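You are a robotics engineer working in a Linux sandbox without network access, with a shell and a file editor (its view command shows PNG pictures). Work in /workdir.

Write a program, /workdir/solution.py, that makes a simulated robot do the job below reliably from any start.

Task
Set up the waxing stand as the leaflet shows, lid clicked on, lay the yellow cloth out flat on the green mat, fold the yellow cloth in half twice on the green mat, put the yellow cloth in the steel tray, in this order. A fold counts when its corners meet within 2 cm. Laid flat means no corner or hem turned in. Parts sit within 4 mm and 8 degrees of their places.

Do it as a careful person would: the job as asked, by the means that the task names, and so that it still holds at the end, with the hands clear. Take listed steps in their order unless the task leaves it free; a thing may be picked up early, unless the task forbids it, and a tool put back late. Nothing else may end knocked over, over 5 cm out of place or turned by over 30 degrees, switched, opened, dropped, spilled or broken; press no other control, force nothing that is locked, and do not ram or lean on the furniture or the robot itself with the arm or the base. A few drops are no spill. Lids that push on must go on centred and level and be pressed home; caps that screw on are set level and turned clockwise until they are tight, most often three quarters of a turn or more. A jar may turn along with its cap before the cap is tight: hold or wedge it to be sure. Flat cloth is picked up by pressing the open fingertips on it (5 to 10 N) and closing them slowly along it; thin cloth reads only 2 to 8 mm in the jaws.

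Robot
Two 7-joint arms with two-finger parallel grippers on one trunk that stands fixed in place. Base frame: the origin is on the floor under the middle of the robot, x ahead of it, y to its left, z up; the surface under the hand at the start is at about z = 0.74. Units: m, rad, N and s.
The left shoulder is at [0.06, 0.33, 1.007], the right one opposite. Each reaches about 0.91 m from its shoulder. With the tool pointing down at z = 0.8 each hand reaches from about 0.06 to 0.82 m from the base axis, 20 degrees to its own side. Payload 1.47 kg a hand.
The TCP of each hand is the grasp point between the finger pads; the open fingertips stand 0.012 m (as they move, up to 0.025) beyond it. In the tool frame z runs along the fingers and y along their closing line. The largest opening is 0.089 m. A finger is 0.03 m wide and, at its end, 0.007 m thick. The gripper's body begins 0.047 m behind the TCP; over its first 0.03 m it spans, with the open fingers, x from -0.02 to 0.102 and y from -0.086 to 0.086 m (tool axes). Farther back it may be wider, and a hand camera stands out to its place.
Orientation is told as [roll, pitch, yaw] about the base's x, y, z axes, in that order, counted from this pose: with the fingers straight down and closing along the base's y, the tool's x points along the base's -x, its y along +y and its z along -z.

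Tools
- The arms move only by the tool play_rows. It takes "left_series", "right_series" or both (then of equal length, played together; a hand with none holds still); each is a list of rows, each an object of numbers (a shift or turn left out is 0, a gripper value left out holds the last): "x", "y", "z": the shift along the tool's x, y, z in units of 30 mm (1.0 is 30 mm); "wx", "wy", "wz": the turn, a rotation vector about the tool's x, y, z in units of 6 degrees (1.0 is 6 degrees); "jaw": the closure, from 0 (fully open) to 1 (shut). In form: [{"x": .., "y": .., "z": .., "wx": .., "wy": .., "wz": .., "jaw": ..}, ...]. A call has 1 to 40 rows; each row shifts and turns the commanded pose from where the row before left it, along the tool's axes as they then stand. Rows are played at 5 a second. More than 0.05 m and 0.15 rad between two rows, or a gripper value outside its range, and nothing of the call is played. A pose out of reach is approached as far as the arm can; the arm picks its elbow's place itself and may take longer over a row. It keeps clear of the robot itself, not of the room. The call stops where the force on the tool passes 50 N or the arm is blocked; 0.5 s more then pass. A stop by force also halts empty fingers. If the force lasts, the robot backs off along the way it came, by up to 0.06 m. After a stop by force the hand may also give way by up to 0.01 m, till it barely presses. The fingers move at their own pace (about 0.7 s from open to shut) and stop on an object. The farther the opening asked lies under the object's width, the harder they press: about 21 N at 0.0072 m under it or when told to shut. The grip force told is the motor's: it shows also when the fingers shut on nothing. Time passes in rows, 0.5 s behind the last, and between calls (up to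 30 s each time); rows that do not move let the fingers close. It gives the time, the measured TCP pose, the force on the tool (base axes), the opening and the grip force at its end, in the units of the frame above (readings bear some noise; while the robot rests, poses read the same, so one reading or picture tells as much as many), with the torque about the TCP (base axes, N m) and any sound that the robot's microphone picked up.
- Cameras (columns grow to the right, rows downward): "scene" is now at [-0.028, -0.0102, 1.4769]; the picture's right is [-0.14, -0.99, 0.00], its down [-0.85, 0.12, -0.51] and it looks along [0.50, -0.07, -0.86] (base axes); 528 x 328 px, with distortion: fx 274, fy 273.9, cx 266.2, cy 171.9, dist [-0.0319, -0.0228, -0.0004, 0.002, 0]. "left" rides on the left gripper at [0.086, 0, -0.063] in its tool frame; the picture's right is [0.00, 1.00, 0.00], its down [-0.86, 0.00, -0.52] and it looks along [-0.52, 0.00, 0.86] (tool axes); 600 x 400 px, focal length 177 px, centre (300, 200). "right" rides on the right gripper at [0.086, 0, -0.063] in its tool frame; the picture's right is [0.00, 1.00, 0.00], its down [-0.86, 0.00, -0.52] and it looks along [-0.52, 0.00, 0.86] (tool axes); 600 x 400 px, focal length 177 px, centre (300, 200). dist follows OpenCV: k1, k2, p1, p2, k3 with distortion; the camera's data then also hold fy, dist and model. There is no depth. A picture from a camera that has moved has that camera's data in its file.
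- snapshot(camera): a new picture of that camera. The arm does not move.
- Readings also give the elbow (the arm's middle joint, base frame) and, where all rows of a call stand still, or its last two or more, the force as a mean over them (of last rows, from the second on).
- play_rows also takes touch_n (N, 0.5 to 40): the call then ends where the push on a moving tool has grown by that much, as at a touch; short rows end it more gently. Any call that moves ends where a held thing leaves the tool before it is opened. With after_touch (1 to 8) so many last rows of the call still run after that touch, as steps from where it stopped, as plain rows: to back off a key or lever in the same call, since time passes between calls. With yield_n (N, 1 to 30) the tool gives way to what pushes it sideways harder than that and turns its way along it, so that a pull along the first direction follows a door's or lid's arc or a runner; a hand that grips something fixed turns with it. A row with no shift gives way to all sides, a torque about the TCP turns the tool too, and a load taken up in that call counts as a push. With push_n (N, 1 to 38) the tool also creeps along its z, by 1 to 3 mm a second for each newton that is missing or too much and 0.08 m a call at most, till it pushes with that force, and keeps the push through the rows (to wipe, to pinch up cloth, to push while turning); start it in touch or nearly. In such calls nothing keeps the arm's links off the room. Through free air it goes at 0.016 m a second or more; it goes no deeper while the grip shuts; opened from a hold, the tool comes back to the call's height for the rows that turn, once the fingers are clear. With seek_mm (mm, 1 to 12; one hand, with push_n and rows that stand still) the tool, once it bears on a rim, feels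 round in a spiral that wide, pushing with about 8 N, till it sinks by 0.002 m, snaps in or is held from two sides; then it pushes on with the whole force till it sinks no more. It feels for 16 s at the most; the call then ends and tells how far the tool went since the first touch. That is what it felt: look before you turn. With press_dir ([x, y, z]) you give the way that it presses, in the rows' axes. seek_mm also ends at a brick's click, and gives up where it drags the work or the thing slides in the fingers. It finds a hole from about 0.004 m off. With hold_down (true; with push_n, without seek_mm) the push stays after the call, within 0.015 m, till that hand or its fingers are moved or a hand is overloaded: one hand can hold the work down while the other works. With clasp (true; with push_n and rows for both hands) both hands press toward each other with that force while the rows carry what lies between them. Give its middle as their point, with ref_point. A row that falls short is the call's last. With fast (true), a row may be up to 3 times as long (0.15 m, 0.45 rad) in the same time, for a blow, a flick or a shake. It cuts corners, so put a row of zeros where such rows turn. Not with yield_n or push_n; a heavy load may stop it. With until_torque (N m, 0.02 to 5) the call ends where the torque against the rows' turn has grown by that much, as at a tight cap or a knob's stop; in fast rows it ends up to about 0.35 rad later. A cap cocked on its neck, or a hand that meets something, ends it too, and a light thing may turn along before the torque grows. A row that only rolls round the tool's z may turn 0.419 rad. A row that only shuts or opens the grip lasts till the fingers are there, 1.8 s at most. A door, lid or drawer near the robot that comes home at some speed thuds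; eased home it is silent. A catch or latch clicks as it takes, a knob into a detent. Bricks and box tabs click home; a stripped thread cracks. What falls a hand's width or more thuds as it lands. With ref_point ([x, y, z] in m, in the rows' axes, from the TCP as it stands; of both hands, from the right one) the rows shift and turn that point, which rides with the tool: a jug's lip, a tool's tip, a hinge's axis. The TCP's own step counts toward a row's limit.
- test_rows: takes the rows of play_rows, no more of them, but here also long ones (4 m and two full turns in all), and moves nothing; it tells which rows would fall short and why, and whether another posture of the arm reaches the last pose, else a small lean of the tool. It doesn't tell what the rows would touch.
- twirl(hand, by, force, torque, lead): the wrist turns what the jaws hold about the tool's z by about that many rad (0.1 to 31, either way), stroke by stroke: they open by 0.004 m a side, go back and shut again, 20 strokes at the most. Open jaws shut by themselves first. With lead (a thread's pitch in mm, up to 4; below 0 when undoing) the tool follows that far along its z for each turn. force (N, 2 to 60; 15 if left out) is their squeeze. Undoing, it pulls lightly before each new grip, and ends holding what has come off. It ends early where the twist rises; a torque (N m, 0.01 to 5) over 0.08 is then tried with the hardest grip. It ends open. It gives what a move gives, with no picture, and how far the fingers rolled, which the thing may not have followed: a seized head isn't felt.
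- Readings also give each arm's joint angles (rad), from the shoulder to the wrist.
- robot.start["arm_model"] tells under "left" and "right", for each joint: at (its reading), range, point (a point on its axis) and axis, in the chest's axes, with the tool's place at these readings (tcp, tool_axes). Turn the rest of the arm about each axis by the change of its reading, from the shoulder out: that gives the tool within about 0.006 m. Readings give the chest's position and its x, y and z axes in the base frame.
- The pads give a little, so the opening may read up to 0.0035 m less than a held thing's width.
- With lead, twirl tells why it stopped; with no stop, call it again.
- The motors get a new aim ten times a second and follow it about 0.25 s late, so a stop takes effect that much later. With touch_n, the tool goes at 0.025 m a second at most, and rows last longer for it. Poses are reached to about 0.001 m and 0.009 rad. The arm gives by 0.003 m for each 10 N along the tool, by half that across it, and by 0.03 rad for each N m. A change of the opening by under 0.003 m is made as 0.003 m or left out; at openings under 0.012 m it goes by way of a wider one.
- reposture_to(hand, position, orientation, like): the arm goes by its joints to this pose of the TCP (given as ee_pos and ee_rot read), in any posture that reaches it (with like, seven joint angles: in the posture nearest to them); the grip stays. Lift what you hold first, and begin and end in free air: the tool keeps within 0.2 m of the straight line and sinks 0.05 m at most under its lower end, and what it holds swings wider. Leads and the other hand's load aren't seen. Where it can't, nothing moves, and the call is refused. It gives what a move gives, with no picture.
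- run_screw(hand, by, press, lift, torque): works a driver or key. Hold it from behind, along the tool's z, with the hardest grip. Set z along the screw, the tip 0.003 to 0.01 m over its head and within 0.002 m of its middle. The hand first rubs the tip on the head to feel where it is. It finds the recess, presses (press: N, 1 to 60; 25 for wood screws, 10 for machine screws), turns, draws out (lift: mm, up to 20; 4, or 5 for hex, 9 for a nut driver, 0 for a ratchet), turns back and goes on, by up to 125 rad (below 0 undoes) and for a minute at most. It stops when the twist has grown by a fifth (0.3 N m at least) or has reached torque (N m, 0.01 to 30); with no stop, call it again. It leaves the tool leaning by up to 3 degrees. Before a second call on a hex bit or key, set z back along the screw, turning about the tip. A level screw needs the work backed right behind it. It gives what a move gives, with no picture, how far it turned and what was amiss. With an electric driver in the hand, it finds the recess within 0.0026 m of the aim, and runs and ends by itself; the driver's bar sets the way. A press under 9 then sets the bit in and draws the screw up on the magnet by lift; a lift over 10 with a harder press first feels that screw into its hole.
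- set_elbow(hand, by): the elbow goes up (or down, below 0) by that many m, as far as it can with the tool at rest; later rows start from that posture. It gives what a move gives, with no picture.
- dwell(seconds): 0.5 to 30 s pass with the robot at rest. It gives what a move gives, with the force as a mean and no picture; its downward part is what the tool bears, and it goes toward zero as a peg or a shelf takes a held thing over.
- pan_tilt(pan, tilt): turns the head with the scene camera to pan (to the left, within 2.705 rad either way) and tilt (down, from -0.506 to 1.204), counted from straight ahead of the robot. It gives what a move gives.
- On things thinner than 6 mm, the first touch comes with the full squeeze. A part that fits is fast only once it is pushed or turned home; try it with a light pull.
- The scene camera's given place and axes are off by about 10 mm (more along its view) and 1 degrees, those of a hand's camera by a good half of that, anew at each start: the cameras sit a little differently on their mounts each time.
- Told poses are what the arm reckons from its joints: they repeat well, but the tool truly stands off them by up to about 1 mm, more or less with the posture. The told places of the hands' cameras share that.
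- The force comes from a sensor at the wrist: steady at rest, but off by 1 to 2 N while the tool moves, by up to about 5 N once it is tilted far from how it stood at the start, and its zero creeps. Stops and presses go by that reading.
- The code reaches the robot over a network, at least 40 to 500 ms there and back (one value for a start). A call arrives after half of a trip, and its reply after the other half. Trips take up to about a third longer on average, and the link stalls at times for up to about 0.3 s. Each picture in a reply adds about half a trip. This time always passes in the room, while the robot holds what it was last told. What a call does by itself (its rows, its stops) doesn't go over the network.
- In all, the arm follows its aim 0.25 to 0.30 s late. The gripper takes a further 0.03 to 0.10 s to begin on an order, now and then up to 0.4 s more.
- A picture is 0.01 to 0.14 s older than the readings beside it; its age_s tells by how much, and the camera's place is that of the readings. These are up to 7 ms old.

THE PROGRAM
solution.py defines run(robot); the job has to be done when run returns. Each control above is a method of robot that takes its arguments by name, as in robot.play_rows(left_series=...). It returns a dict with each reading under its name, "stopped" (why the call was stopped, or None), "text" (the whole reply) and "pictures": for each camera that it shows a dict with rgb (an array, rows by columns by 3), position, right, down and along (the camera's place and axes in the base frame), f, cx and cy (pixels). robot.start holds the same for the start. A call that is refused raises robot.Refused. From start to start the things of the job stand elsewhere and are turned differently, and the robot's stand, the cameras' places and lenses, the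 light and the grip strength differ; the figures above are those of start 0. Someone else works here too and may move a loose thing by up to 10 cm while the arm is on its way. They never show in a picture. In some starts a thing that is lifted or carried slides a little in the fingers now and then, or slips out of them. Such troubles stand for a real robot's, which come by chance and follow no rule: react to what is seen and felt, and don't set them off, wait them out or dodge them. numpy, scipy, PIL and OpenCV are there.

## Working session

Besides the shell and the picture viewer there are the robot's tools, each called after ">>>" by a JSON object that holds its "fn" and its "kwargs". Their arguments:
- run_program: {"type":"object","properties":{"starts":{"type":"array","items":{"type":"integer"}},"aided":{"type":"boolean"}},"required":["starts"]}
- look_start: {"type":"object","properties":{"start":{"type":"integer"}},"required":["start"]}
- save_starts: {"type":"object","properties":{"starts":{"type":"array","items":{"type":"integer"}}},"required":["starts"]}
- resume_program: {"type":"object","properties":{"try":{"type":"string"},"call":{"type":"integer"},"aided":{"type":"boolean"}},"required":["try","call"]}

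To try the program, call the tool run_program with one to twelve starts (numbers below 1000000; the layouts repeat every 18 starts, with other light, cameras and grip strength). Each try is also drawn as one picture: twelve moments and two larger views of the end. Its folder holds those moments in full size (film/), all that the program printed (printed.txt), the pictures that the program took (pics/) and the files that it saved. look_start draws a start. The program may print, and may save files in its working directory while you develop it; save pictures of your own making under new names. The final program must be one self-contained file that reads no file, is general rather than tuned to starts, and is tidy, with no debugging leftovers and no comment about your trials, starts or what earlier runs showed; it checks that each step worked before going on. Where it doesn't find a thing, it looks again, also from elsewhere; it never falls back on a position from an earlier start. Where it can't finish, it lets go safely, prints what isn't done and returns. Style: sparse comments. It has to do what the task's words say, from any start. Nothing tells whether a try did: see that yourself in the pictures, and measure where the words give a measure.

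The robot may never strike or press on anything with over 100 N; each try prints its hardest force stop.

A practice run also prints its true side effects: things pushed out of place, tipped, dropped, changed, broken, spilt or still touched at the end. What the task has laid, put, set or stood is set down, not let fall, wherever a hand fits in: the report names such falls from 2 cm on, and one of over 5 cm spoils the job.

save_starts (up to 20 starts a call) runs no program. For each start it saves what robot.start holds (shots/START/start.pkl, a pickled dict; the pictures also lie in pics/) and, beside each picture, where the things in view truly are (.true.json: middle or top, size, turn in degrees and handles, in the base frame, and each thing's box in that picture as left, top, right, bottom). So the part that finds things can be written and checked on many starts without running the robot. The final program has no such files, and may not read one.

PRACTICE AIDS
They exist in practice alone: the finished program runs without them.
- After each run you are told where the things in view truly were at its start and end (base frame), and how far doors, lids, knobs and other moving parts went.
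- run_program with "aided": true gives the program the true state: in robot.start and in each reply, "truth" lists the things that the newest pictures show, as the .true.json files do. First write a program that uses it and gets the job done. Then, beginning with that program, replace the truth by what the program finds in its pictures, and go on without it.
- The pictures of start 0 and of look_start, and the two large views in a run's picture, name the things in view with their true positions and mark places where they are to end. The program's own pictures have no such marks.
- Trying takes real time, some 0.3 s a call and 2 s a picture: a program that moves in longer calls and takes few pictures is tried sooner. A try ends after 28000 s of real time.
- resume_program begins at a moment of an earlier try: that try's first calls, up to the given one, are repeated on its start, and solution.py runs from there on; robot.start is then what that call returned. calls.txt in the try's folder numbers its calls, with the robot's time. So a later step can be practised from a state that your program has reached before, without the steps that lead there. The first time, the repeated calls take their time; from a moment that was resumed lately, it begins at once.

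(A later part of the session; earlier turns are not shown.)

```bash
cd /workdir && cat dev/stand.py
```

```text
PLATE_TOP = 0.748
RING, SLOTS = -0.085, (0.005, 0.095)


class Part:
    """A part of the stand. Each grip is the turn of the hand against the part, the width and a cost."""

    def __init__(self, name, shape, height, grips, finger_floor, seat, foot, entry):
        self.name, self.shape, self.height, self.grips = name, shape, height, grips
        self.finger_floor, self.seat, self.foot, self.entry = finger_floor, seat, foot, entry
        self.seated = shape.lifted(foot - TABLE)

    def cloud(self, place, foot=TABLE):
        top = min(self.height, self.shape.points[:, 2].max() - TABLE + 0.003)
        return np.r_[prism(self.shape.outline, place, foot, foot + top),
                     prism(circle(0.009, 8), place, foot + top, foot + self.height)]


def all_round(width):
    return [(turn, width, 0) for turn in np.arange(24) * np.pi / 12]


REST = Shape(rectangle(0.016, 0.07), 0.788, 'blue', 0.2, solid_from=0.743)
REST.points[:, 2] = np.interp(np.abs(REST.points[:, 1]), [0.0215, 0.022, 0.027], [0.78, 0.789, 0.794])
REST_GRIPS = [(np.pi / 2, 0.016, 0), (-np.pi / 2, 0.016, 0), (0, 0.07, 1.5), (np.pi, 0.07, 1.5)]
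POT = Part('pot', Shape(circle(0.0237), 0.798, 'red', 0.25, rim=True), 0.058, all_round(0.05), 0.026,
           RING, PLATE_TOP, 0.03)
LID = Part('lid', Shape(circle(0.028), 0.756, 'red', 0.3, solid_from=0.742), 0.016, all_round(0.056), 0.0025,
           RING, 0.798, 0.02)
DAUBER = Part('dauber', Shape(circle(0.0205), 0.78, 'orange', 0.15), 0.074, all_round(0.018), 0.045, RING, 0.774, 0.05)
RESTS = [Part(name, REST, 0.054, REST_GRIPS, 0.017, slot, PLATE_TOP, 0.024)
         for name, slot in zip(('first rest', 'second rest'), SLOTS)]
BILLET = Part('billet', Shape(rectangle(0.14, 0.04), 0.764, 'bright', 0.4, cell=0.003), 0.024,
              [(0, 0.04, 0), (np.pi, 0.04, 0)], 0.003, np.mean(SLOTS), 0.788, 0.024)
BILLET.seated = Shape(BILLET.shape.outline, 0.812, 'warm', 0.04, cell=0.003)
PARTS = [POT, LID, DAUBER, *RESTS, BILLET]
REST_FACE = Shape(rectangle(0.054, 0.07) + [0.007, 0], 0.756, 'blue', 0.15, solid_from=0.743, yaws=(0, 2 * np.pi))
REST_FACE.points[(REST_FACE.side == 0) & (np.abs(REST_FACE.points[:, 1]) < 0.0215), 0] = 0.02
TOPPLED = Part('toppled rest', REST_FACE, 0.016, [(0, 0.07, 0), (np.pi, 0.07, 0), (np.pi / 2, 0.04, 1), (-np.pi / 2, 0.04, 1)],
               0.003, None, MAT_TOP, 0.01)


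class Stand:
    """Sets up the waxing stand with the left hand."""
    hand = 'left'

    def __init__(self, site):
        self.site, self.body = site, site.body
        self.plate = None
        self.loose = {}
        self.pot_offset = np.zeros(3)
        self.left = list(PARTS)

    def overview(self, attempt=0):
        site = self.site
        spots = ([(0.12, 0.22, 1.6, 0), (0.12, 0.42, 3.1, 0.35), (-0.03, 0.38, 0.6, 0)],
                 [(0.1, 0.05, 1.0, 0), (0.18, 0.3, 3.1, 0.45), (0.05, 0.5, 4.6, 0)])[attempt % 2]
        return [site.look_from(self.hand, at(site.mat[:2] + (x, y), TABLE + 0.31), yaw, np.array([lean, 0]), jaw=1)
                for x, y, yaw, lean in spots]

    def area(self):
        return self.site.mat[:2] + [-0.2, -0.15], self.site.mat[:2] + [0.36, 0.7]

    def find_parts(self, views):
        self.loose.clear()
        for shape in dict.fromkeys(part.shape for part in reversed(self.left)):
            parts = [part for part in self.left if part.shape is shape]
            for part, place in zip(parts, shape.search(views, *self.area(), len(parts), self.taken_up)):
                self.note(part, shape.fit(views, place, (3, 2))[0])

    def taken_up(self, xy):
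        """Where no further part can be standing."""
        taken = self.site.behind_leaflet(xy)
        for place, half in [(self.plate, (0.125, 0.05))] + [
                (self.loose[p.name], p.shape.outline.max(0) + 0.005) for p in self.left if p.name in self.loose]:
            taken |= np.all(np.abs(turned(xy - place[:2], -place[2])) < half, -1)
        return taken

    def note(self, part, place):
        self.loose[part.name] = place
        self.site.obstacles[part.name] = part.cloud(place)

    def find_plate(self, views):
        site = self.site
        for place in PLATE.search(views, *self.area()):
            views = [site.look_from(self.hand, at(placed([[along, 0.0]], place)[0], TABLE + 0.21), place[2] + np.pi / 2)
                     for along in (-0.06, 0.06)]
            place, share = PLATE.fit(views, place)
            if share > 0.5:
                self.plate = min((place + [0, 0, turn] for turn in (0, np.pi)), key=lambda p: -self.slot_marks(views, p))
                site.obstacles['plate'] = np.r_[
                    prism(circle(0.032), self.seat(RING), PLATE_TOP, 0.77),
                    np.concatenate([prism(rectangle(0.028, 0.084), self.seat(s), PLATE_TOP, 0.762) for s in SLOTS])]
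                return True
        return False

    @staticmethod
    def slot_marks(views, place):
        """How much straight edge there is where the outer slot would be with the plate lying this way round."""
        across = np.arange(-0.018, 0.0181, 0.001) + SLOTS[1]
        grid = np.stack(np.meshgrid(across, np.linspace(-0.03, 0.03, 25), [0.758]), -1)[:, :, 0]
        total = 0
        for view in views:
            px = view.project(placed(grid, place))
            if view.shows(px).all():
                total += np.abs(np.median(np.diff(sample(view.tone('bright'), px), axis=1), axis=0)).sum()
        return total

    def seat(self, along):
        return np.r_[placed([[along, 0.0]], self.plate)[0], self.plate[2]]

    def target(self, part):
        return self.seat(part.seat) + {LID: 1, DAUBER: 0.5}.get(part, 0) * self.pot_offset

    def survey(self, mat_views):
        site = self.site
        for attempt in range(3):
            views = self.overview(attempt)
            site.calibrate(self.hand, mat_views + views)
            if site.leaflet is None:
                site.note_leaflet(views + mat_views[-1:])
            if self.plate is not None or self.find_plate(views):
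                self.find_parts(views)
                if len(self.loose) == len(self.left):
                    return
        if self.plate is None:
            raise Trouble('the base plate is not to be seen')

    def inspect(self, shape, place, within):
        """Finds an outline from straight above, near the given place."""
        long = shape.radius > 0.05
        yaw = place[2] + np.pi / 2 if long else None
        if long and np.cos(yaw - azimuth(self.hand, place)) > 0:
            yaw += np.pi
        for _ in range(3):
            view = self.site.look_from(self.hand, at(place, shape.z + (0.2 if long else 0.16)), yaw, jaw=0)
            found = shape.near([view], place, within)
            if found is None or np.linalg.norm(found[:2] - place[:2]) < 0.008:
                break
            place = found
        return found

    def locate(self, part):
        for attempt in range(6):
            place = self.inspect(part.shape, self.loose[part.name], 0.02) if part.name in self.loose else None
            if place is not None:
                self.note(part, place)
                return place
            views = self.overview(attempt)
            self.find_parts(views)
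            for rest in RESTS:
                if rest in self.left and rest.name not in self.loose:
                    self.stand_up(rest, views)
        raise Trouble(f'the {part.name} is not to be found')

    def holds(self, part, place, foot, turns, width, lean):
        """Poses of the hand that hold the part at this place."""
        depth, drop = min(0.012, part.height / 2), 0.015 * abs(np.sin(lean))
        for turn in turns:
            yaw = own_yaw(self.hand, place, place[2] + turn)
            pose = Pose(at(place, foot + part.finger_floor + depth * np.cos(lean) + drop), yaw, lean * heading(yaw))
            yield pose.shifted((depth - fingertip(width)) * pose.R[:, 2])

    def cost(self, pose, width, cloud, lift):
        cost = max(strain(self.hand, pose), strain(self.hand, pose.shifted(lift * UP)))
        if np.isfinite(cost):
            room = min(self.site.room(pose.shifted(z * UP), width, cloud) for z in (0, lift / 2))
            cost += 300 * max(0, 0.012 - room) + 50 * (room < 0.001)
        return cost + 0.15 * abs(pose.yaw - self.body.aim[self.hand].yaw)

    def plan(self, part, place, foot, seat):
        """The best pair of poses for taking the part and for setting it in."""
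        cloud = self.site.cloud(but=[part.name])
        around = self.site.cloud(but=[part.name, 'plate'] + [p.name for p in PARTS if p.seat == part.seat])
        best = (np.inf,)
        for lean in sorted(np.arange(-0.9, 0.91, 0.075), key=abs):
            if 5 * abs(lean) > best[0]:
                break
            for width in {grip[1] for grip in part.grips}:
                turns, _, extra = zip(*(grip for grip in part.grips if grip[1] == width))
                gap = min(OPENING, width + 0.022)
                take = min((self.cost(p, gap, cloud, part.height), i, p)
                           for i, p in enumerate(self.holds(part, place, foot, turns, width, lean)))
                if take[0] < best[0]:
                    put = min((self.cost(p, width + 0.012, around, 0.04), i, p)
                              for i, p in enumerate(self.holds(part, seat, part.foot, turns, width, lean)))
                    best = min(best, (take[0] + put[0] + extra[0], width, gap, take[2], put[2]), key=lambda b: b[0])
        if not np.isfinite(best[0]):
            raise Trouble(f'the {part.name} is out of reach')
        return best[1:]

    def take(self, part, shape, place, foot, seat):
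        """Grips the part if it is still at its place; gives its width and the poses here and at its seat."""
        body, site, hand = self.body, self.site, self.hand
        width, gap, take, put = self.plan(part, place, foot, seat)
        above = take.shifted((part.height - part.finger_floor + 0.012) * UP)
        if not site.travel(hand, above, floor=0.85, jaw=jaw_for(gap), but=[part.name]):
            return None
        now = shape.near([site.look(hand)], place, 0.006)
        log('check', part.name, now is not None and (now - place).round(4), 'lean', take.lean.round(2), 'w', width)
        if part is not TOPPLED and (now is None or np.linalg.norm(now[:2] - place[:2]) > 0.006):
            if now is not None:
                self.loose[part.name] = now
            return None
        if self.lower(take, 6, step=0.01) < (0.012 if part is TOPPLED else 0.002):
            if self.clasp(gap, width):
                return width, take, put
        body.go(hand, above)
        return None

    def clasp(self, gap, width):
        self.body.grip([self.hand], np.linspace(jaw_for(gap), jaw_for(width - 0.01), 5))
        self.body.grip([self.hand], [1])
        if self.holding(width):
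            return True
        self.body.grip([self.hand], [jaw_for(gap)] * 3)
        return False

    def lower(self, goal, force, step=0.004):
        """Goes down until the hand bears on something, twice to be sure; gives its height over the goal."""
        height = np.inf
        for _ in range(4):
            arrived = self.body.go(self.hand, goal, step=step, rest=1, touch_n=force)
            before, height = height, self.body.pose(self.hand).p[2] - goal.p[2]
            if arrived or before - height < 0.002:
                break
        return height

    def holding(self, width):
        return abs(self.body.width(self.hand) - width + 0.001) < 0.004 and 'left the tool' not in str(self.body.state['stopped'])

    def carry(self, part, width, foot, put):
        site, here = self.site, self.body.aim[self.hand]
        cloud = site.cloud(but=['leaflet'])
        path = np.linspace(here.p[:2], put.p[:2], 30)
        near = np.linalg.norm(cloud[:, None, :2] - path, axis=-1).min(1) < part.shape.radius + 0.02
        floor = cloud[near, 2].max(initial=TABLE) + 0.026 + here.p[2] - foot
        self.body.go(self.hand, here.shifted(0.02 * UP), step=0.01)
        arrived = self.holding(width) and site.travel(self.hand, put.shifted((part.entry + 0.018) * UP), floor, step=0.02)
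        return arrived and self.holding(width)

    def set_in(self, part, put):
        """Lowers the held part into its seat; tells whether it went in."""
        body, hand = self.body, self.hand
        height = self.lower(put.shifted(-0.005 * UP), 4) - 0.005
        log('touch', part.name, round(height, 4))
        if (0.011 if part is BILLET else 0.007) < height < (0.021 if part in RESTS else 0.04):
            body.grip([hand], [1] * 3, push_n=8, seek_mm=6, press_dir=[float(v) for v in -put.R[2]])
            height = body.pose(hand).p[2] - put.p[2]
            log('seek', part.name, (body.pose(hand).p - put.p).round(4), body.force(hand))
        return height < (0.016 if part in (POT, DAUBER) else 0.012)

    def press(self, snaps, most):
        """Presses down a millimetre at a time until the lid is heard to snap."""
        start = self.body.aim[self.hand]
        for depth in np.arange(0.001, 0.013, 0.001):
            if self.body.snaps > snaps or self.body.force(self.hand)[2] > most:
                break
            self.body.go(self.hand, start.shifted(-depth * UP), rest=1)

    def press_lid_home(self, place, snaps):
        pose = min((Pose(at(place, LID.seated.z + fingertip(0.036)), own_yaw(self.hand, place, yaw), lean)
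                    for yaw in np.arange(12) * np.pi / 6 for lean in [(0, 0)]),
                   key=lambda p: self.cost(p, 0.036, self.site.cloud(but=['pot', 'lid']), 0.03))
        self.site.travel(self.hand, pose.shifted(0.025 * UP), jaw=jaw_for(0.036), but=['pot', 'lid'])
        self.lower(pose.shifted(-0.003 * UP), 4)
        self.press(snaps, 30)
        self.body.go(self.hand, pose.shifted(0.03 * UP), step=0.015)

    def let_go(self, part, width):
        body, hand = self.body, self.hand
        if body.force(hand)[2] > 3:
            body.go(hand, body.pose(hand))
        body.grip([hand], [jaw_for(width + 0.012)] * 3)
        body.go(hand, body.aim[hand].shifted((part.height - part.finger_floor + 0.02) * UP), step=0.015)

    def put_back(self, part, width, take):
        body, hand = self.body, self.hand
        body.go(hand, body.aim[hand].shifted(0.02 * UP), step=0.01)
        self.site.travel(hand, take.shifted(0.035 * UP), floor=body.aim[hand].p[2] + 0.02, step=0.02)
        self.lower(take.shifted(-0.004 * UP), 4)
        self.let_go(part, width)

    def upending(self, place):
        """The hand's poses on a rest that lies at this place on the mat, and when it has turned it upright."""
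        way = heading(place[2])
        low, = self.holds(TOPPLED, place + at(0.015 * way, 0), MAT_TOP, [0], 0.07, -0.9)
        edge = at(place[:2] - 0.02 * way, MAT_TOP)
        swing = rotvec(np.pi / 2 * np.cross(at(way, 0), UP))
        return low, Pose(edge + swing @ (low.p - edge), low.yaw, low.lean + np.pi / 2 * way)

    def stand_up(self, rest, views):
        """Lays a toppled rest on the mat, where the hand has room to lean, and turns it upright there."""
        body, site, hand = self.body, self.site, self.hand
        cloud = site.cloud()
        spots = [np.r_[xy, azimuth(hand, xy) + np.pi + turn] for turn in (0, 0.5, -0.5, 1, -1, 1.5, -1.5)
                 for xy in placed([[x, y] for x in (-0.12, 0, 0.12) for y in (-0.06, 0.03, 0.12)], site.mat)]
        spot = spots[np.argmin([sum(self.cost(p, OPENING, cloud, 0.03) for p in self.upending(s)) + 0.02 * i for i, s in enumerate(spots)])]
        for guess in REST_FACE.search(views, *self.area(), barred=site.behind_leaflet):
            for foot in (TABLE, 0.75, 0.76):
                place = self.inspect(REST_FACE.lifted(foot - TABLE), guess, 0.015)
                log('toppled', guess, foot, place, spot)
                if place is not None:
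                    break
            else:
                return
            grip = self.take(TOPPLED, REST_FACE.lifted(foot - TABLE), place, foot, spot)
            if grip is None or not self.carry(TOPPLED, grip[0], foot, grip[2]):
                return
            self.lower(grip[2].shifted(-0.01 * UP), 4)
            self.let_go(TOPPLED, grip[0])
            place = self.inspect(TOPPLED.seated, spot, 0.02)
            log('laid', place); truth(self, rest, 'set')
            if place is None:
                return
            low, high = self.upending(place)
            if site.travel(hand, low.shifted(0.03 * UP), jaw=0) and self.lower(low, 6) < 0.003 and self.clasp(OPENING, 0.07):
                truth(self, rest, 'clasped')
                body.go(hand, low.shifted(0.03 * UP), high.shifted(0.03 * UP), step=0.015, rest=2)
                truth(self, rest, 'turned')
                self.lower(high.shifted(-0.005 * UP), 4)
                self.note(rest, place - at(0.028 * heading(place[2]), 0))
            self.let_go(rest, 0.077)
            truth(self, rest, 'stood')

    def fit(self, part):
        body, site, hand = self.body, self.site, self.hand
        seat, snaps, misplaced = self.seat(part.seat), body.snaps, None
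        for _ in range(10):
            shape, place, foot = misplaced or (part.shape, self.locate(part), TABLE)
            grip = self.take(part, shape, place, foot, self.target(part))
            if grip is None:
                continue
            width, take, put = grip
            truth(self, part, 'taken')
            misplaced = None
            site.obstacles.pop(part.name, None)
            carried = self.carry(part, width, foot, put)
            truth(self, part, 'carried' if carried else 'LOST')
            if not (carried and self.set_in(part, put)):
                if self.holding(width):
                    self.put_back(part, width, take)
                continue
            if part is LID:
                self.press(snaps, 18)
            self.let_go(part, width)
            site.obstacles[part.name] = part.cloud(seat, part.foot)
            place = self.inspect(part.seated, seat, 0.008 if part is not BILLET else 0.02)
            log('seen', part.name, place is not None and (place - seat).round(4))
            truth(self, part, 'set')
            if place is None:
                self.loose.pop(part.name, None)
            elif part is BILLET and np.linalg.norm(place[:2] - self.target(part)[:2]) > 0.0024:
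                misplaced = part.seated, place, part.foot
            else:
                for _ in range(2):
                    if part is LID and body.snaps == snaps:
                        self.press_lid_home(place, snaps)
                if part is LID and body.snaps == snaps:
                    raise Trouble('the lid did not click on')
                if part in (POT, LID):
                    self.pot_offset = np.r_[place[:2] - seat[:2], 0]
                return
        raise Trouble(f'the {part.name} could not be set in')

    def set_up(self):
        while self.left:
            self.fit(self.left[0])
            self.loose.pop(self.left.pop(0).name, None)
```

```bash
cd /workdir && cat dev/site.py; tail -40 runs/121_start152/log.txt | cut -c1-260
```

```text
MAT = Shape(rectangle(MAT_SIDE, MAT_SIDE), MAT_TOP, 'green', 0.15, cell=0.007, yaws=(-0.8, 0.8))
PLATE = Shape(rectangle(0.25, 0.1), 0.748, 'bright', 0.3, cell=0.004)
LEAFLET = Shape(rectangle(0.03, 0.42), 0.745, 'bright', 0.4, cell=0.005, sides=(1, 2, 3), yaws=(-0.7, 0.7))
TRAY = Shape(rectangle(0.218, 0.218), 0.765, 'pale', 0.11, cell=0.003, yaws=(-np.pi / 4, np.pi / 4))
TRAY.cues = [('pale', (-0.5, 1, -0.5))]
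CAMERA = np.array([0.086, 0, -0.063])
PARK_JOINTS = [-0.3, -0.3, 0.0, 2.3, 0.0, 1.1, -0.85]


def prism(outline, place, low, high):
    points = along_outline(outline, 0.008)[0]
    heights = np.linspace(low, high, int((high - low) / 0.012) + 2)
    return placed(np.concatenate([level(points, z) for z in heights]), place)


def strain(hand, pose):
    """What a pose costs the arm; infinite out of reach."""
    span = stretch(hand, pose)
    if not 0.135 < span < ARM_SPAN or wrist_room(hand, pose.p, pose.yaw) < 0.12:
        return np.inf
    return 40 * max(0, 0.19 - span) + 20 * max(0, span - 0.6) + 2.5 * np.linalg.norm(pose.lean)


def own_yaw(hand, p, yaw):
    """The same yaw, counted as the hand's last joint can take it."""
    middle = azimuth(hand, p) + SIDE[hand] * np.pi
    return middle + wrap(yaw - middle)


def drawn_in(hand, pose):
    while stretch(hand, pose) > ARM_SPAN:
        pose = pose.shifted(at(-0.005 * heading(azimuth(hand, pose.p)), 0))
    return pose


class Site:
    """What is known of the table, and moves that keep clear of it."""

    def __init__(self, body):
        self.body = body
        self.mounts = {}
        self.obstacles = {}
        self.mat = self.leaflet = None

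    def cloud(self, but=()):
        return np.concatenate([[[0, 0, 0]]] + [c for name, c in self.obstacles.items() if name not in but])

    def room(self, pose, width, cloud):
        corners = np.concatenate([box_corners(box) for box in hand_boxes(width)[[1, 2, 4, 5, 6, 7, 8]]])
        near = cloud[np.linalg.norm(cloud - pose.p + 0.1 * pose.R[:, 2], axis=1) < 0.25]
        above = np.min(corners @ pose.R[2]) + pose.p[2] - TABLE
        return min(above, clearance(pose, width, near)) if len(near) else above

    def other_hand(self, hand):
        other = HANDS[hand == 'left']
        pose = self.body.aim[other]
        wrist = pose.p - 0.27 * pose.R[:, 2]
        arm = np.linspace(wrist, self.body.state[other + '_elbow'], 8)[:, None] + 0.06 * np.r_[np.eye(3), -np.eye(3)]
        return np.r_[hand_points(pose, self.body.width(other)), arm.reshape(-1, 3)]

    def route(self, hand, goal, floor, width, but=()):
        """The lowest clear way up, across and down."""
        here, cloud = self.body.aim[hand], np.r_[self.cloud(but), self.other_hand(hand)]
        options = []
        for rise in np.arange(0, 0.2, 0.03):
            a, b = (drawn_in(hand, p.raised(max(p.p[2], floor + rise))) for p in (here, goal))
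            for share in (0.5, 0.0, 1.0):
                middle = a.toward(b, share)
                middle = drawn_in(hand, Pose((a.p + b.p) / 2, middle.yaw, middle.lean))
                poses = [p.toward(q, t) for p, q in ((a, middle), (middle, b)) for t in np.linspace(0, 1, 7)]
                room = min(self.room(p, width, cloud) for p in poses)
                sound = all(stretch(hand, p) > 0.135 and wrist_room(hand, p.p, p.yaw) > 0 for p in poses)
                options.append((min(room, 0.02) - (not sound), -len(options), [a, middle, b, goal]))
                if options[-1][0] >= 0.02:
                    return options[-1][2]
        return max(options)[2]

    def table_end(self, hand):
        """How far the table goes on to that side of the shoulder; tall things may stand beyond it."""
        return 0.1 if self.mat is None else SIDE[hand] * (self.mat[1] - SHOULDER[hand][1]) + 0.6

    def berth(self, hand):
        return Pose([0.35, SIDE[hand] * min(0.42, 0.2 + self.table_end(hand)), 1.06], 2.6 * SIDE[hand])

    def tuck(self, hand, most=0.07):
        elbow = np.array(self.body.state[hand + '_elbow'])[:2] - SHOULDER[hand][:2]
        if abs(elbow @ heading(azimuth(hand, self.body.aim[hand].p) + np.pi / 2)) > most:
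            self.body.call('set_elbow', hand=hand, by=0.2)

    def unwind(self, hand):
        """Takes an empty arm whose wrist has flipped over back to its usual posture."""
        body, pose = self.body, self.berth(hand)
        if body.state[hand + '_joint angles'][5] < 0:
            log('STAGE unwind', hand, np.round(body.state[hand + '_joint angles'], 2))
            body.go(hand, drawn_in(hand, body.aim[hand].raised(pose.p[2])))
            body.call('reposture_to', hand=hand, position=pose.p.tolist(), like=PARK_JOINTS,
                      orientation=[0.0, 0.0, pose.yaw])
            body.aim[hand] = body.pose(hand)

    def travel(self, hand, goal, floor=0.86, jaw=None, but=(), step=0.045):
        """Takes the hand to the goal; where there is little room for the elbow, in short legs."""
        body = self.body
        width = body.width(hand) if jaw is None else max(body.width(hand), OPENING * (1 - jaw))
        self.tuck(hand)
        track = body.steps({hand: self.route(hand, goal, floor, width, but)}, step)[hand][1:]
        while self.table_end(hand) < 0.19 and len(track) > 9:
            if not body.go(hand, *track[:6], jaw=jaw):
                return False
            self.tuck(hand, 0.04)
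            del track[:6]
        arrived = body.go(hand, *track, jaw=jaw, rest=2)
        self.tuck(hand)
        return arrived

    def park(self, *hands):
        for hand in hands:
            self.travel(hand, self.berth(hand), floor=0.95)

    def look(self, camera):
        view = View(self.body.call('snapshot', camera=camera)['pictures'][camera], self.mounts.get(camera, np.zeros(6)))
        if camera in HANDS:
            pose = self.body.pose(camera)
            for box in [*hand_boxes(self.body.width(camera))[:6], np.array([(-0.03, -0.056, -0.056), (0.032, 0.056, -0.045)])]:
                view.hide(box_corners(box) @ pose.R.T + pose.p)
        return view

    def viewpoint(self, hand, point, yaw=None, lean=None, behind=0.0):
        """A pose that brings the hand's camera to the point or as near to it as may be."""
        cloud, way = np.r_[self.cloud(), self.other_hand(hand)], heading(azimuth(hand, point))
        wish = self.body.aim[hand].yaw if yaw is None else own_yaw(hand, point, yaw)
        options = []
        for turn in np.arange(-3, 3.1, 0.25):
            for tilt in [0 * way, 0.2 * way, 0.4 * way] if lean is None else [lean]:
                for back in (0, 0.02, 0.05, 0.1, 0.15, 0.2, 0.3, -0.05, -0.1):
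                    pose = Pose(point, wish + turn, tilt)
                    pose = pose.shifted(at(-back * way, 0) - pose.R @ (CAMERA - [behind, 0, 0]))
                    cost = strain(hand, pose) + 25 * abs(back) + abs(turn) * (0.3 if yaw is None else 4)
                    options.append((cost, len(options), pose))
        for cost, _, pose in sorted(options):
            if np.isfinite(cost) and self.room(pose, OPENING, cloud) > 0.02:
                return pose
        raise Mishap('found no place to look from')

    def look_from(self, hand, point, yaw=None, lean=None, jaw=None, behind=0.0):
        self.unwind(hand)
        self.travel(hand, self.viewpoint(hand, point, yaw, lean, behind), jaw=jaw)
        return self.look(hand)

    def find_mat(self):
        self.body.follow({h: [self.body.aim[h].raised(max(1.03, self.body.aim[h].p[2]))] for h in HANDS}, jaw=1)
        self.park(*HANDS)
        for head in (None, (0, 1.0), (0.4, 0.9), (-0.4, 0.9), (0, 0.7)):
            if head:
                self.body.call('pan_tilt', pan=head[0], tilt=head[1])
            view = self.look('scene')
            for place in MAT.search([view], (0.25, -0.5), (0.85, 0.5)):
                self.mat, share = MAT.fit([view], place)
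                if share > 0.4:
                    return
        raise Trouble('the green mat is not to be seen')

    def calibrate(self, camera, views):
        """Finds how a camera really sits, from the mat's edges in its pictures."""
        x = np.r_[np.zeros(6), self.mat]
        doubt = np.r_[[0.02] * 3, [0.01] * 3, [0.02, 0.02, 0.05] if camera in HANDS else [1e-5] * 3]

        def misfit(y, seen):
            for view in views:
                view.set_mount(y[:6])
            return np.r_[MAT.misfit(views, seen, y[6:]), (y - np.r_[np.zeros(6), self.mat]) / doubt]

        for reach in (25, 8, 3, 2):
            seen = [MAT.sightings(view, x[6:], reach, all_sides=True) for view in views]
            x = least_squares(misfit, x, loss='cauchy', f_scale=reach / 6, x_scale=doubt, args=(seen,)).x
            off = misfit(x, seen)[:-9]
        if np.sum(np.abs(off) < 1) < 100 * len(views):
            return False
        self.mounts[camera], self.mat = x[:6], x[6:]
        return True

    def study_mat(self, hand):
        side, views = SIDE[hand], []
        for attempt in range(2):
            for ahead, aside, height, yaw, lean in ((0.05, 0.2, 0.28, 3.1, 0), (0.05, -0.05, 0.2, 3.1, 0),
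                                                    (-0.1, -0.1, 0.25, 1.6, 0), (0.0, -0.05, 0.25, 1.6, 0.4),
                                                    (-0.1, 0.1, 0.3, 0.3, 0)):
                point = at(self.mat[:2] + [ahead, side * aside], TABLE + height + 0.03 * attempt)
                views.append(self.look_from(hand, point, side * yaw, np.array([0, -side * lean]), jaw=1))
            if self.calibrate(hand, views):
                return views
        raise Trouble(f'the {hand} camera does not show the mat clearly')

    def note_leaflet(self, views):
        for place in LEAFLET.search(views, self.mat[:2] + [0.1, -0.3], self.mat[:2] + [0.45, 0.7]):
            across, up = np.meshgrid(np.linspace(-0.22, 0.22, 23), np.linspace(0, 1, 18))
            sheet = np.stack([0.193 * up - 0.018, across, TABLE + 0.268 * up], -1).reshape(-1, 3)
            self.leaflet, self.obstacles['leaflet'] = place, placed(sheet, place)

    def behind_leaflet(self, xy):
        if self.leaflet is None:
            return np.zeros(xy.shape[:-1], bool)
        ahead, aside = np.moveaxis(turned(xy - self.leaflet[:2], -self.leaflet[2]), -1, 0)
        return (ahead > -0.02) & (np.abs(aside) < 0.21 + 0.2 * ahead)
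  84.6 #46 touch pot 0.0
  89.9 #50 seen pot [ 0.001  -0.0004 -4.8634]
  89.9 #50    TRUE set pot rel tcp [  86.4   -0.2 -126.1] rel seat [ 0.7 -0.4] z [0.748, 0.806] tilt 0 yaw 8
  95.5 #54 check lid [ 0.0008 -0.0008  0.0014] lean [ 0. -0.] w 0.056
 100.4 #58    TRUE taken lid rel tcp [ -0.6   0.  -17. ] rel seat [136.7 -90.4] z [0.74, 0.756] tilt 0 yaw -59
 105.9 #61    TRUE carried lid rel tcp [ -0.2  -0.3 -16.9] rel seat [ 0.7 -0.4] z [0.836, 0.852] tilt 0 yaw -29
 110.3 #63 touch lid 0.0014
 116.9 #69    >> play_rows ['heard: snap']
 123.7 #74 seen lid [ 0.001  -0.0003 -4.7191]
 123.7 #74    TRUE set lid rel tcp [  86.1   -0.3 -105.7] rel seat [ 0.7 -0.4] z [0.798, 0.814] tilt 0 yaw -29
 129.2 #78 check dauber [-0.0024  0.0003 -0.3715] lean [0. 0.] w 0.018
 135.4 #82    TRUE taken dauber rel tcp [ -2.    0.5 -33.3] rel seat [ 16.7 153.6] z [0.74, 0.814] tilt 0 yaw 82
 140.4 #85    TRUE carried dauber rel tcp [ -1.4   0.1 -33.8] rel seat [-0.3 -0.4] z [0.841, 0.916] tilt 0 yaw 81
 146.3 #87 touch dauber 0.0007
 151.8 #91 seen dauber [ 0.0002 -0.0004 -4.7038]
 151.8 #91    TRUE set dauber rel tcp [ 85.6  -0.5 -99. ] rel seat [-0.3 -0.4] z [0.774, 0.848] tilt 0 yaw 81
 157.6 #95 check first rest [ 0.0001 -0.0002 -0.0098] lean [ 0. -0.] w 0.016
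 164.1 #99    TRUE taken first rest rel tcp [ -0.6   0.6 -15. ] rel seat [106.7  78.6] z [0.74, 0.794] tilt 0 yaw -3
 169.8 #102    TRUE carried first rest rel tcp [ -0.1  -0.3 -14.5] rel seat [-0.3 -0.4] z [0.79, 0.844] tilt 0 yaw 0
 174.3 #104 touch first rest -0.0003
 179.6 #108 seen first rest [ 0.001  -0.0002 -3.1396]
 179.6 #108    TRUE set first rest rel tcp [  86.5    0.3 -117.2] rel seat [ 0.7 -0.4] z [0.748, 0.802] tilt 0 yaw 0
 186.5 #112 check second rest [0.0002 0.0001 0.0014] lean [ 0. -0.] w 0.016
 193.0 #116    TRUE taken second rest rel tcp [ -0.2   0.7 -15.2] rel seat [240.7  29.6] z [0.74, 0.794] tilt 0 yaw -58
 196.0 #118    >> play_rows ['stopped in row 6 (left hand): the held thing left the tool; the commanded pose is now the measured one']
 196.0 #119    TRUE LOST second rest rel tcp [ -1.  -20.3 -81.8] rel seat [182.7   1.6] z [0.74, 0.756] tilt 90 yaw -54
 218.5 #129 toppled [0.5601 0.2402 3.6889] 0.74 [0.5597 0.2395 3.6927] [0.3661 0.0242 2.3567]
 221.0 #131 check toppled rest [ 0.0001  0.0002 -0.0009] lean [-0. -0.] w 0.07
 231.8 #136    >> play_rows ['stopped in row 20 (left hand): the held thing left the tool; the commanded pose is now the measured one']
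 272.8 #152 toppled [0.3421 0.3322 2.0494] 0.74 None [0.3661 0.0242 2.3567]
 275.1 #154 toppled [0.3421 0.3322 2.0494] 0.75 None [0.3661 0.0242 2.3567]
 277.5 #156 toppled [0.3421 0.3322 2.0494] 0.76 None [0.3661 0.0242 2.3567]
 318.6 #172 toppled [0.3401 0.3342 2.0494] 0.74 None [0.3661 0.0242 2.3567]
 321.0 #174 toppled [0.3401 0.3342 2.0494] 0.75 None [0.3661 0.0242 2.3567]
 323.3 #176 toppled [0.3401 0.3342 2.0494] 0.76 None [0.3661 0.0242 2.3567]
 343.9 #184 toppled [0.3501 0.3522 5.0824] 0.74 None [0.3661 0.0242 2.3567]
 346.3 #186 toppled [0.3501 0.3522 5.0824] 0.75 None [0.3661 0.0242 2.3567]
 348.7 #188 toppled [0.3501 0.3522 5.0824] 0.76 None [0.3661 0.0242 2.3567]
 348.7 #188 STAGE GAVE UP the second rest is not to be found
 354.1 #189    elbow left 0.13 play_rows
```

```bash
cd /workdir && cat dev/vision.py; ls runs/121_start152/pics | tail -30
```

```text
TABLE = 0.74
MAT_TOP = 0.743
MAT_SIDE = 0.39


def turned(points, yaw):
    points = np.asarray(points, float)
    R = rotvec([0, 0, yaw])
    return points @ R.T if points.shape[-1] == 3 else points @ R[:2, :2].T


def placed(points, place):
    """Points of a model that stands at place: x, y and yaw."""
    points = turned(points, place[2])
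    points[..., :2] += place[:2]
    return points


def level(xy, z):
    xy = np.asarray(xy, float)
    return np.concatenate([xy, np.full(xy.shape[:-1] + (1,), z)], -1)


def rectangle(length, width):
    return np.array([[1, -1], [1, 1], [-1, 1], [-1, -1]]) * [length / 2, width / 2]


def circle(radius, n=24):
    return radius * heading(np.arange(n) * 2 * np.pi / n).T


def along_outline(corners, spacing, margin=0.0):
    """Points on the sides of a polygon, and the way of the side at each."""
    points, ways = [], []
    for a, b in zip(corners, np.roll(corners, -1, 0)):
        length = np.linalg.norm(b - a)
        n = max(1, int((length - 2 * margin) / spacing))
        for s in margin + (np.arange(n) + 0.5) / n * (length - 2 * margin):
            points.append(a + s * unit(b - a))
            ways.append(unit(b - a))
    return np.array(points), np.array(ways)


def sample(image, px):
    return ndimage.map_coordinates(image, [px[..., 1], px[..., 0]], order=1, mode='nearest')


class View:
    """A picture with its camera; mount is the camera's turn and shift from where it is told to be."""

    def __init__(self, picture, mount=np.zeros(6)):
        self.rgb = np.asarray(picture['rgb'], np.float32)
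        self.told = np.array(picture['position']), np.array([picture[k] for k in ('right', 'down', 'along')])
        self.focal = np.array([picture['f'], picture.get('fy', picture['f'])])
        self.centre = np.array([picture['cx'], picture['cy']]) - 0.5
        self.dist = np.array(picture.get('dist', np.zeros(5)), float)
        self.clear = np.ones(self.rgb.shape[:2], np.uint8)
        self.set_mount(mount)

    def set_mount(self, mount):
        position, axes = self.told
        self.position, self.axes = position + mount[3:] @ axes, rotvec(mount[:3]) @ axes

    def distort(self, u):
        k1, k2, p1, p2, k3 = self.dist
        x, y = u[..., 0], u[..., 1]
        r = np.minimum(x * x + y * y, 2.0)
        scale = 1 + r * (k1 + r * (k2 + r * k3))
        return np.stack([x * scale + 2 * p1 * x * y + p2 * (r + 2 * x * x),
                         y * scale + 2 * p2 * x * y + p1 * (r + 2 * y * y)], -1)

    def project(self, points):
        c = (np.asarray(points) - self.position) @ self.axes.T
        return self.distort(c[..., :2] / np.maximum(c[..., 2:], 1e-3)) * self.focal + self.centre

    def rays(self, px):
        seen = (np.asarray(px, float) - self.centre) / self.focal
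        u = seen.copy()
        for _ in range(8 if self.dist.any() else 0):
            u += seen - self.distort(u)
        return level(u, 1.0) @ self.axes

    def on_level(self, px, z):
        rays = self.rays(px)
        return self.position[:2] + rays[..., :2] * (z - self.position[2]) / np.minimum(rays[..., 2:], -1e-3)

    def shows(self, px):
        rows, columns = self.clear.shape
        i = np.rint(np.clip(px, -1, 1e4)).astype(int)
        inside = (i[..., 0] > 0) & (i[..., 0] < columns - 1) & (i[..., 1] > 0) & (i[..., 1] < rows - 1)
        return inside & (self.clear[np.clip(i[..., 1], 0, rows - 1), np.clip(i[..., 0], 0, columns - 1)] > 0)

    def hide(self, points, margin=3):
        points = points[(points - self.position) @ self.axes[2] > 0.01]
        if len(points):
            hull = cv2.convexHull(np.rint(self.project(points)).astype(np.int32))
            cv2.fillConvexPoly(self.clear, hull, 0)
            cv2.polylines(self.clear, [hull], True, 0, 2 * margin)

    def edges(self, image, points, ways, reach, least=2.5):
        """Where the image falls most steeply across each piece of an outline that runs anticlockwise from above."""
        px = self.project(points)
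        way = self.project(points + 0.001 * ways) - px
        normal = way[:, ::-1] * [-1, 1] / np.linalg.norm(way, axis=1, keepdims=True)
        offsets = np.arange(-reach - 1, reach + 1.1, 0.5)
        lines = px[:, None] + offsets[:, None] * normal[:, None]
        fall = -ndimage.gaussian_filter1d(sample(image, lines), 1.6, axis=1, order=1, mode='nearest') * 2
        best = np.clip(fall.argmax(1), 1, len(offsets) - 2)
        a, b, c = (fall[np.arange(len(px)), best + k] for k in (-1, 0, 1))
        shift = offsets[best] + 0.25 * np.clip((a - c) / np.minimum(a - 2 * b + c, -1e-9), -2, 2)
        found = px + shift[:, None] * normal
        good = (b > least) & (np.abs(shift) < reach) & self.shows(found + 3 * normal) & self.shows(found - 3 * normal)
        return good, found, normal

    def tone(self, name, linear=False):
        """How much each pixel has of a colour. On the log scale shade matters little; the linear keeps edges true."""
        r, g, b = np.moveaxis(self.rgb if linear else np.log(self.rgb + 12), -1, 0)
        return {'bright': lambda: r,
                'dark': lambda: -g,
                'pale': lambda: b,
                'green': lambda: g - r,
                'warm': lambda: r - b,
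                'blue': lambda: b - r,
                'red': lambda: r - g - np.abs(g - b),
                'yellow': lambda: np.minimum(r, g) - b,
                'orange': lambda: np.minimum(r - b, 2.5 * (g - b))}[name]()


class Plan:
    """A grid over a part of the table, on which pictures are laid out as seen from straight above."""

    def __init__(self, low, high, cell):
        self.cell = cell
        self.xy = np.stack(np.meshgrid(*(np.arange(a, b, cell) for a, b in zip(low, high)), indexing='ij'), -1)

    def of(self, view, image, z):
        px = view.project(level(self.xy, z)).astype(np.float32)
        laid = cv2.remap(image, px[..., 0], px[..., 1], cv2.INTER_LINEAR)
        return np.where(view.shows(px), laid, np.nan)


class Shape:
    """The outline of a thing's top, and the colour in which it stands out."""

    def __init__(self, outline, z, tone, least, solid_from=None, cell=0.002, sides=range(4), yaws=None, rim=False):
        self.outline, self.z, self.tone, self.least, self.cell, self.sides = outline, z, tone, least, cell, sides
        self.edge = 'dark' if rim else tone
        self.cues = [(tone, (1, 0, -1))] + [('dark', (0.5, -1, 0.5))] * rim
        self.radius = np.linalg.norm(outline, axis=1).max()
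        self.round = len(outline) > 4
        self.yaws = [0.0] if self.round else np.arange(*(yaws or (0, np.pi)), 2 * cell / self.radius)
        self.levels = [z] if solid_from is None else [solid_from, (solid_from + z) / 2, z]
        self.points, self.ways = along_outline(level(outline, z), min(0.005, self.radius / 20), 0 if self.round else 0.002)
        self.outward = self.ways[:, 1::-1] * [1, -1]
        self.side = np.rint(np.arctan2(self.outward[:, 1], self.outward[:, 0]) / (np.pi / 2)).astype(int) % 4

    def lifted(self, rise):
        shape = copy.copy(self)
        shape.z, shape.points, shape.levels = self.z + rise, self.points + rise * UP, [z + rise for z in self.levels]
        return shape

    def near(self, views, place, within):
        """The outline's place if it is found close to the given one."""
        starts = self.search(views, place[:2] - within - self.cell, place[:2] + within + self.cell)
        for start, least in [(start, 0.55) for start in starts] + [(place, 0.8)]:
            found, share = self.fit(views, start)
            if share > least:
                return found
        return None

    def laid_out(self, views, plan, tone):
        laid = np.array([np.min([plan.of(v, v.tone(tone), z) for z in self.levels], 0) for v in views])
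        seen = np.isfinite(laid).sum(0)
        nearest = ndimage.distance_transform_edt(seen == 0, return_distances=False, return_indices=True)
        image = np.nansum(laid, 0) / np.maximum(seen, 1)
        return cv2.GaussianBlur((image[tuple(nearest)] if seen.any() else image).astype(np.float32), (0, 0), 0.7)

    def search(self, views, low, high, count=1, barred=None):
        """The best places of the outline, judged mainly by the contrast at its weakest side."""
        cell, half = self.cell, int(self.radius / self.cell) + 4
        plan = Plan(np.subtract(low, half * cell), np.add(high, half * cell), cell)
        cues = [(self.laid_out(views, plan, tone), weights) for tone, weights in self.cues]
        best, turn = np.full(plan.xy.shape[:2], -9.0), np.zeros(plan.xy.shape[:2])
        for yaw in self.yaws:
            scores = np.zeros((len(self.sides),) + best.shape)
            for score, side in zip(scores, self.sides):
                for image, weights in cues:
                    kernel = np.zeros((2 * half + 1,) * 2, np.float32)
                    for offset, weight in zip((-1.8, 0, 1.8), weights):
                        points = (self.points[:, :2] + offset * cell * self.outward)[self.side == side]
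                        cells = np.rint(turned(points, yaw) / cell).astype(int) + half
                        np.add.at(kernel, tuple(cells.T), weight / len(points))
                    score += cv2.filter2D(image, -1, kernel)
            score = 0.8 * scores.min(0) + 0.2 * scores.mean(0)
            turn[score > best] = yaw
            best = np.maximum(best, score)
        best[np.any((plan.xy < low) | (plan.xy > high), -1)] = -9
        if barred:
            best[barred(plan.xy)] = -9
        found = []
        while len(found) < count and best.max() > self.least:
            i = np.unravel_index(best.argmax(), best.shape)
            found.append(np.r_[plan.xy[i], turn[i]])
            self.last = best[i]
            best[np.linalg.norm(plan.xy - plan.xy[i], axis=-1) < 0.035] = -9
        return found

    def sightings(self, view, place, reach, all_sides=False):
        """Edge points for the sides that face away from the camera: only they are true outlines."""
        points = placed(self.points, place)
        good, found, normal = view.edges(view.tone(self.edge, linear=True), points, turned(self.ways, place[2]), reach)
        away = np.sum(turned(self.outward, place[2]) * (view.position - points)[:, :2], 1) < 0.004
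        away = (away | all_sides) & view.shows(view.project(points))
        good &= away
        return self.points[good], found[good], normal[good], away.sum()

    @staticmethod
    def misfit(views, sightings, place):
        return np.concatenate([np.sum((v.project(placed(points, place)) - found) * normal, 1)
                               for v, (points, found, normal, _) in zip(views, sightings)])

    def fit(self, views, place, reaches=(7, 3, 2)):
        """Refines a place on the edges in the pictures; gives it and the share of the outline that bears it out."""
        for reach in reaches:
            seen, start = [self.sightings(v, place, reach) for v in views], np.array(place, float)
            result = least_squares(lambda p: np.r_[self.misfit(views, seen, p), (p - start) * [50, 50, 2]], start,
                                   loss='cauchy', f_scale=reach / 4, x_scale=[0.002, 0.002, 0.03])
            place = result.x
        shown = max(sum(s[3] for s in seen), 0.25 * len(self.points))
        return place, np.sum(np.abs(result.fun[:-3]) < 1.5) / shown
191_left.json
191_left.png
194_left.json
194_left.png
196_left.json
196_left.png
198_left.json
198_left.png
201_left.json
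201_left.png
203_left.json
203_left.png
205_left.json
205_left.png
207_left.json
207_left.png
210_left.json
210_left.png
212_left.json
212_left.png
214_left.json
214_left.png
216_left.json
216_left.png
219_left.json
219_left.png
221_left.json
221_left.png
223_left.json
223_left.png
```

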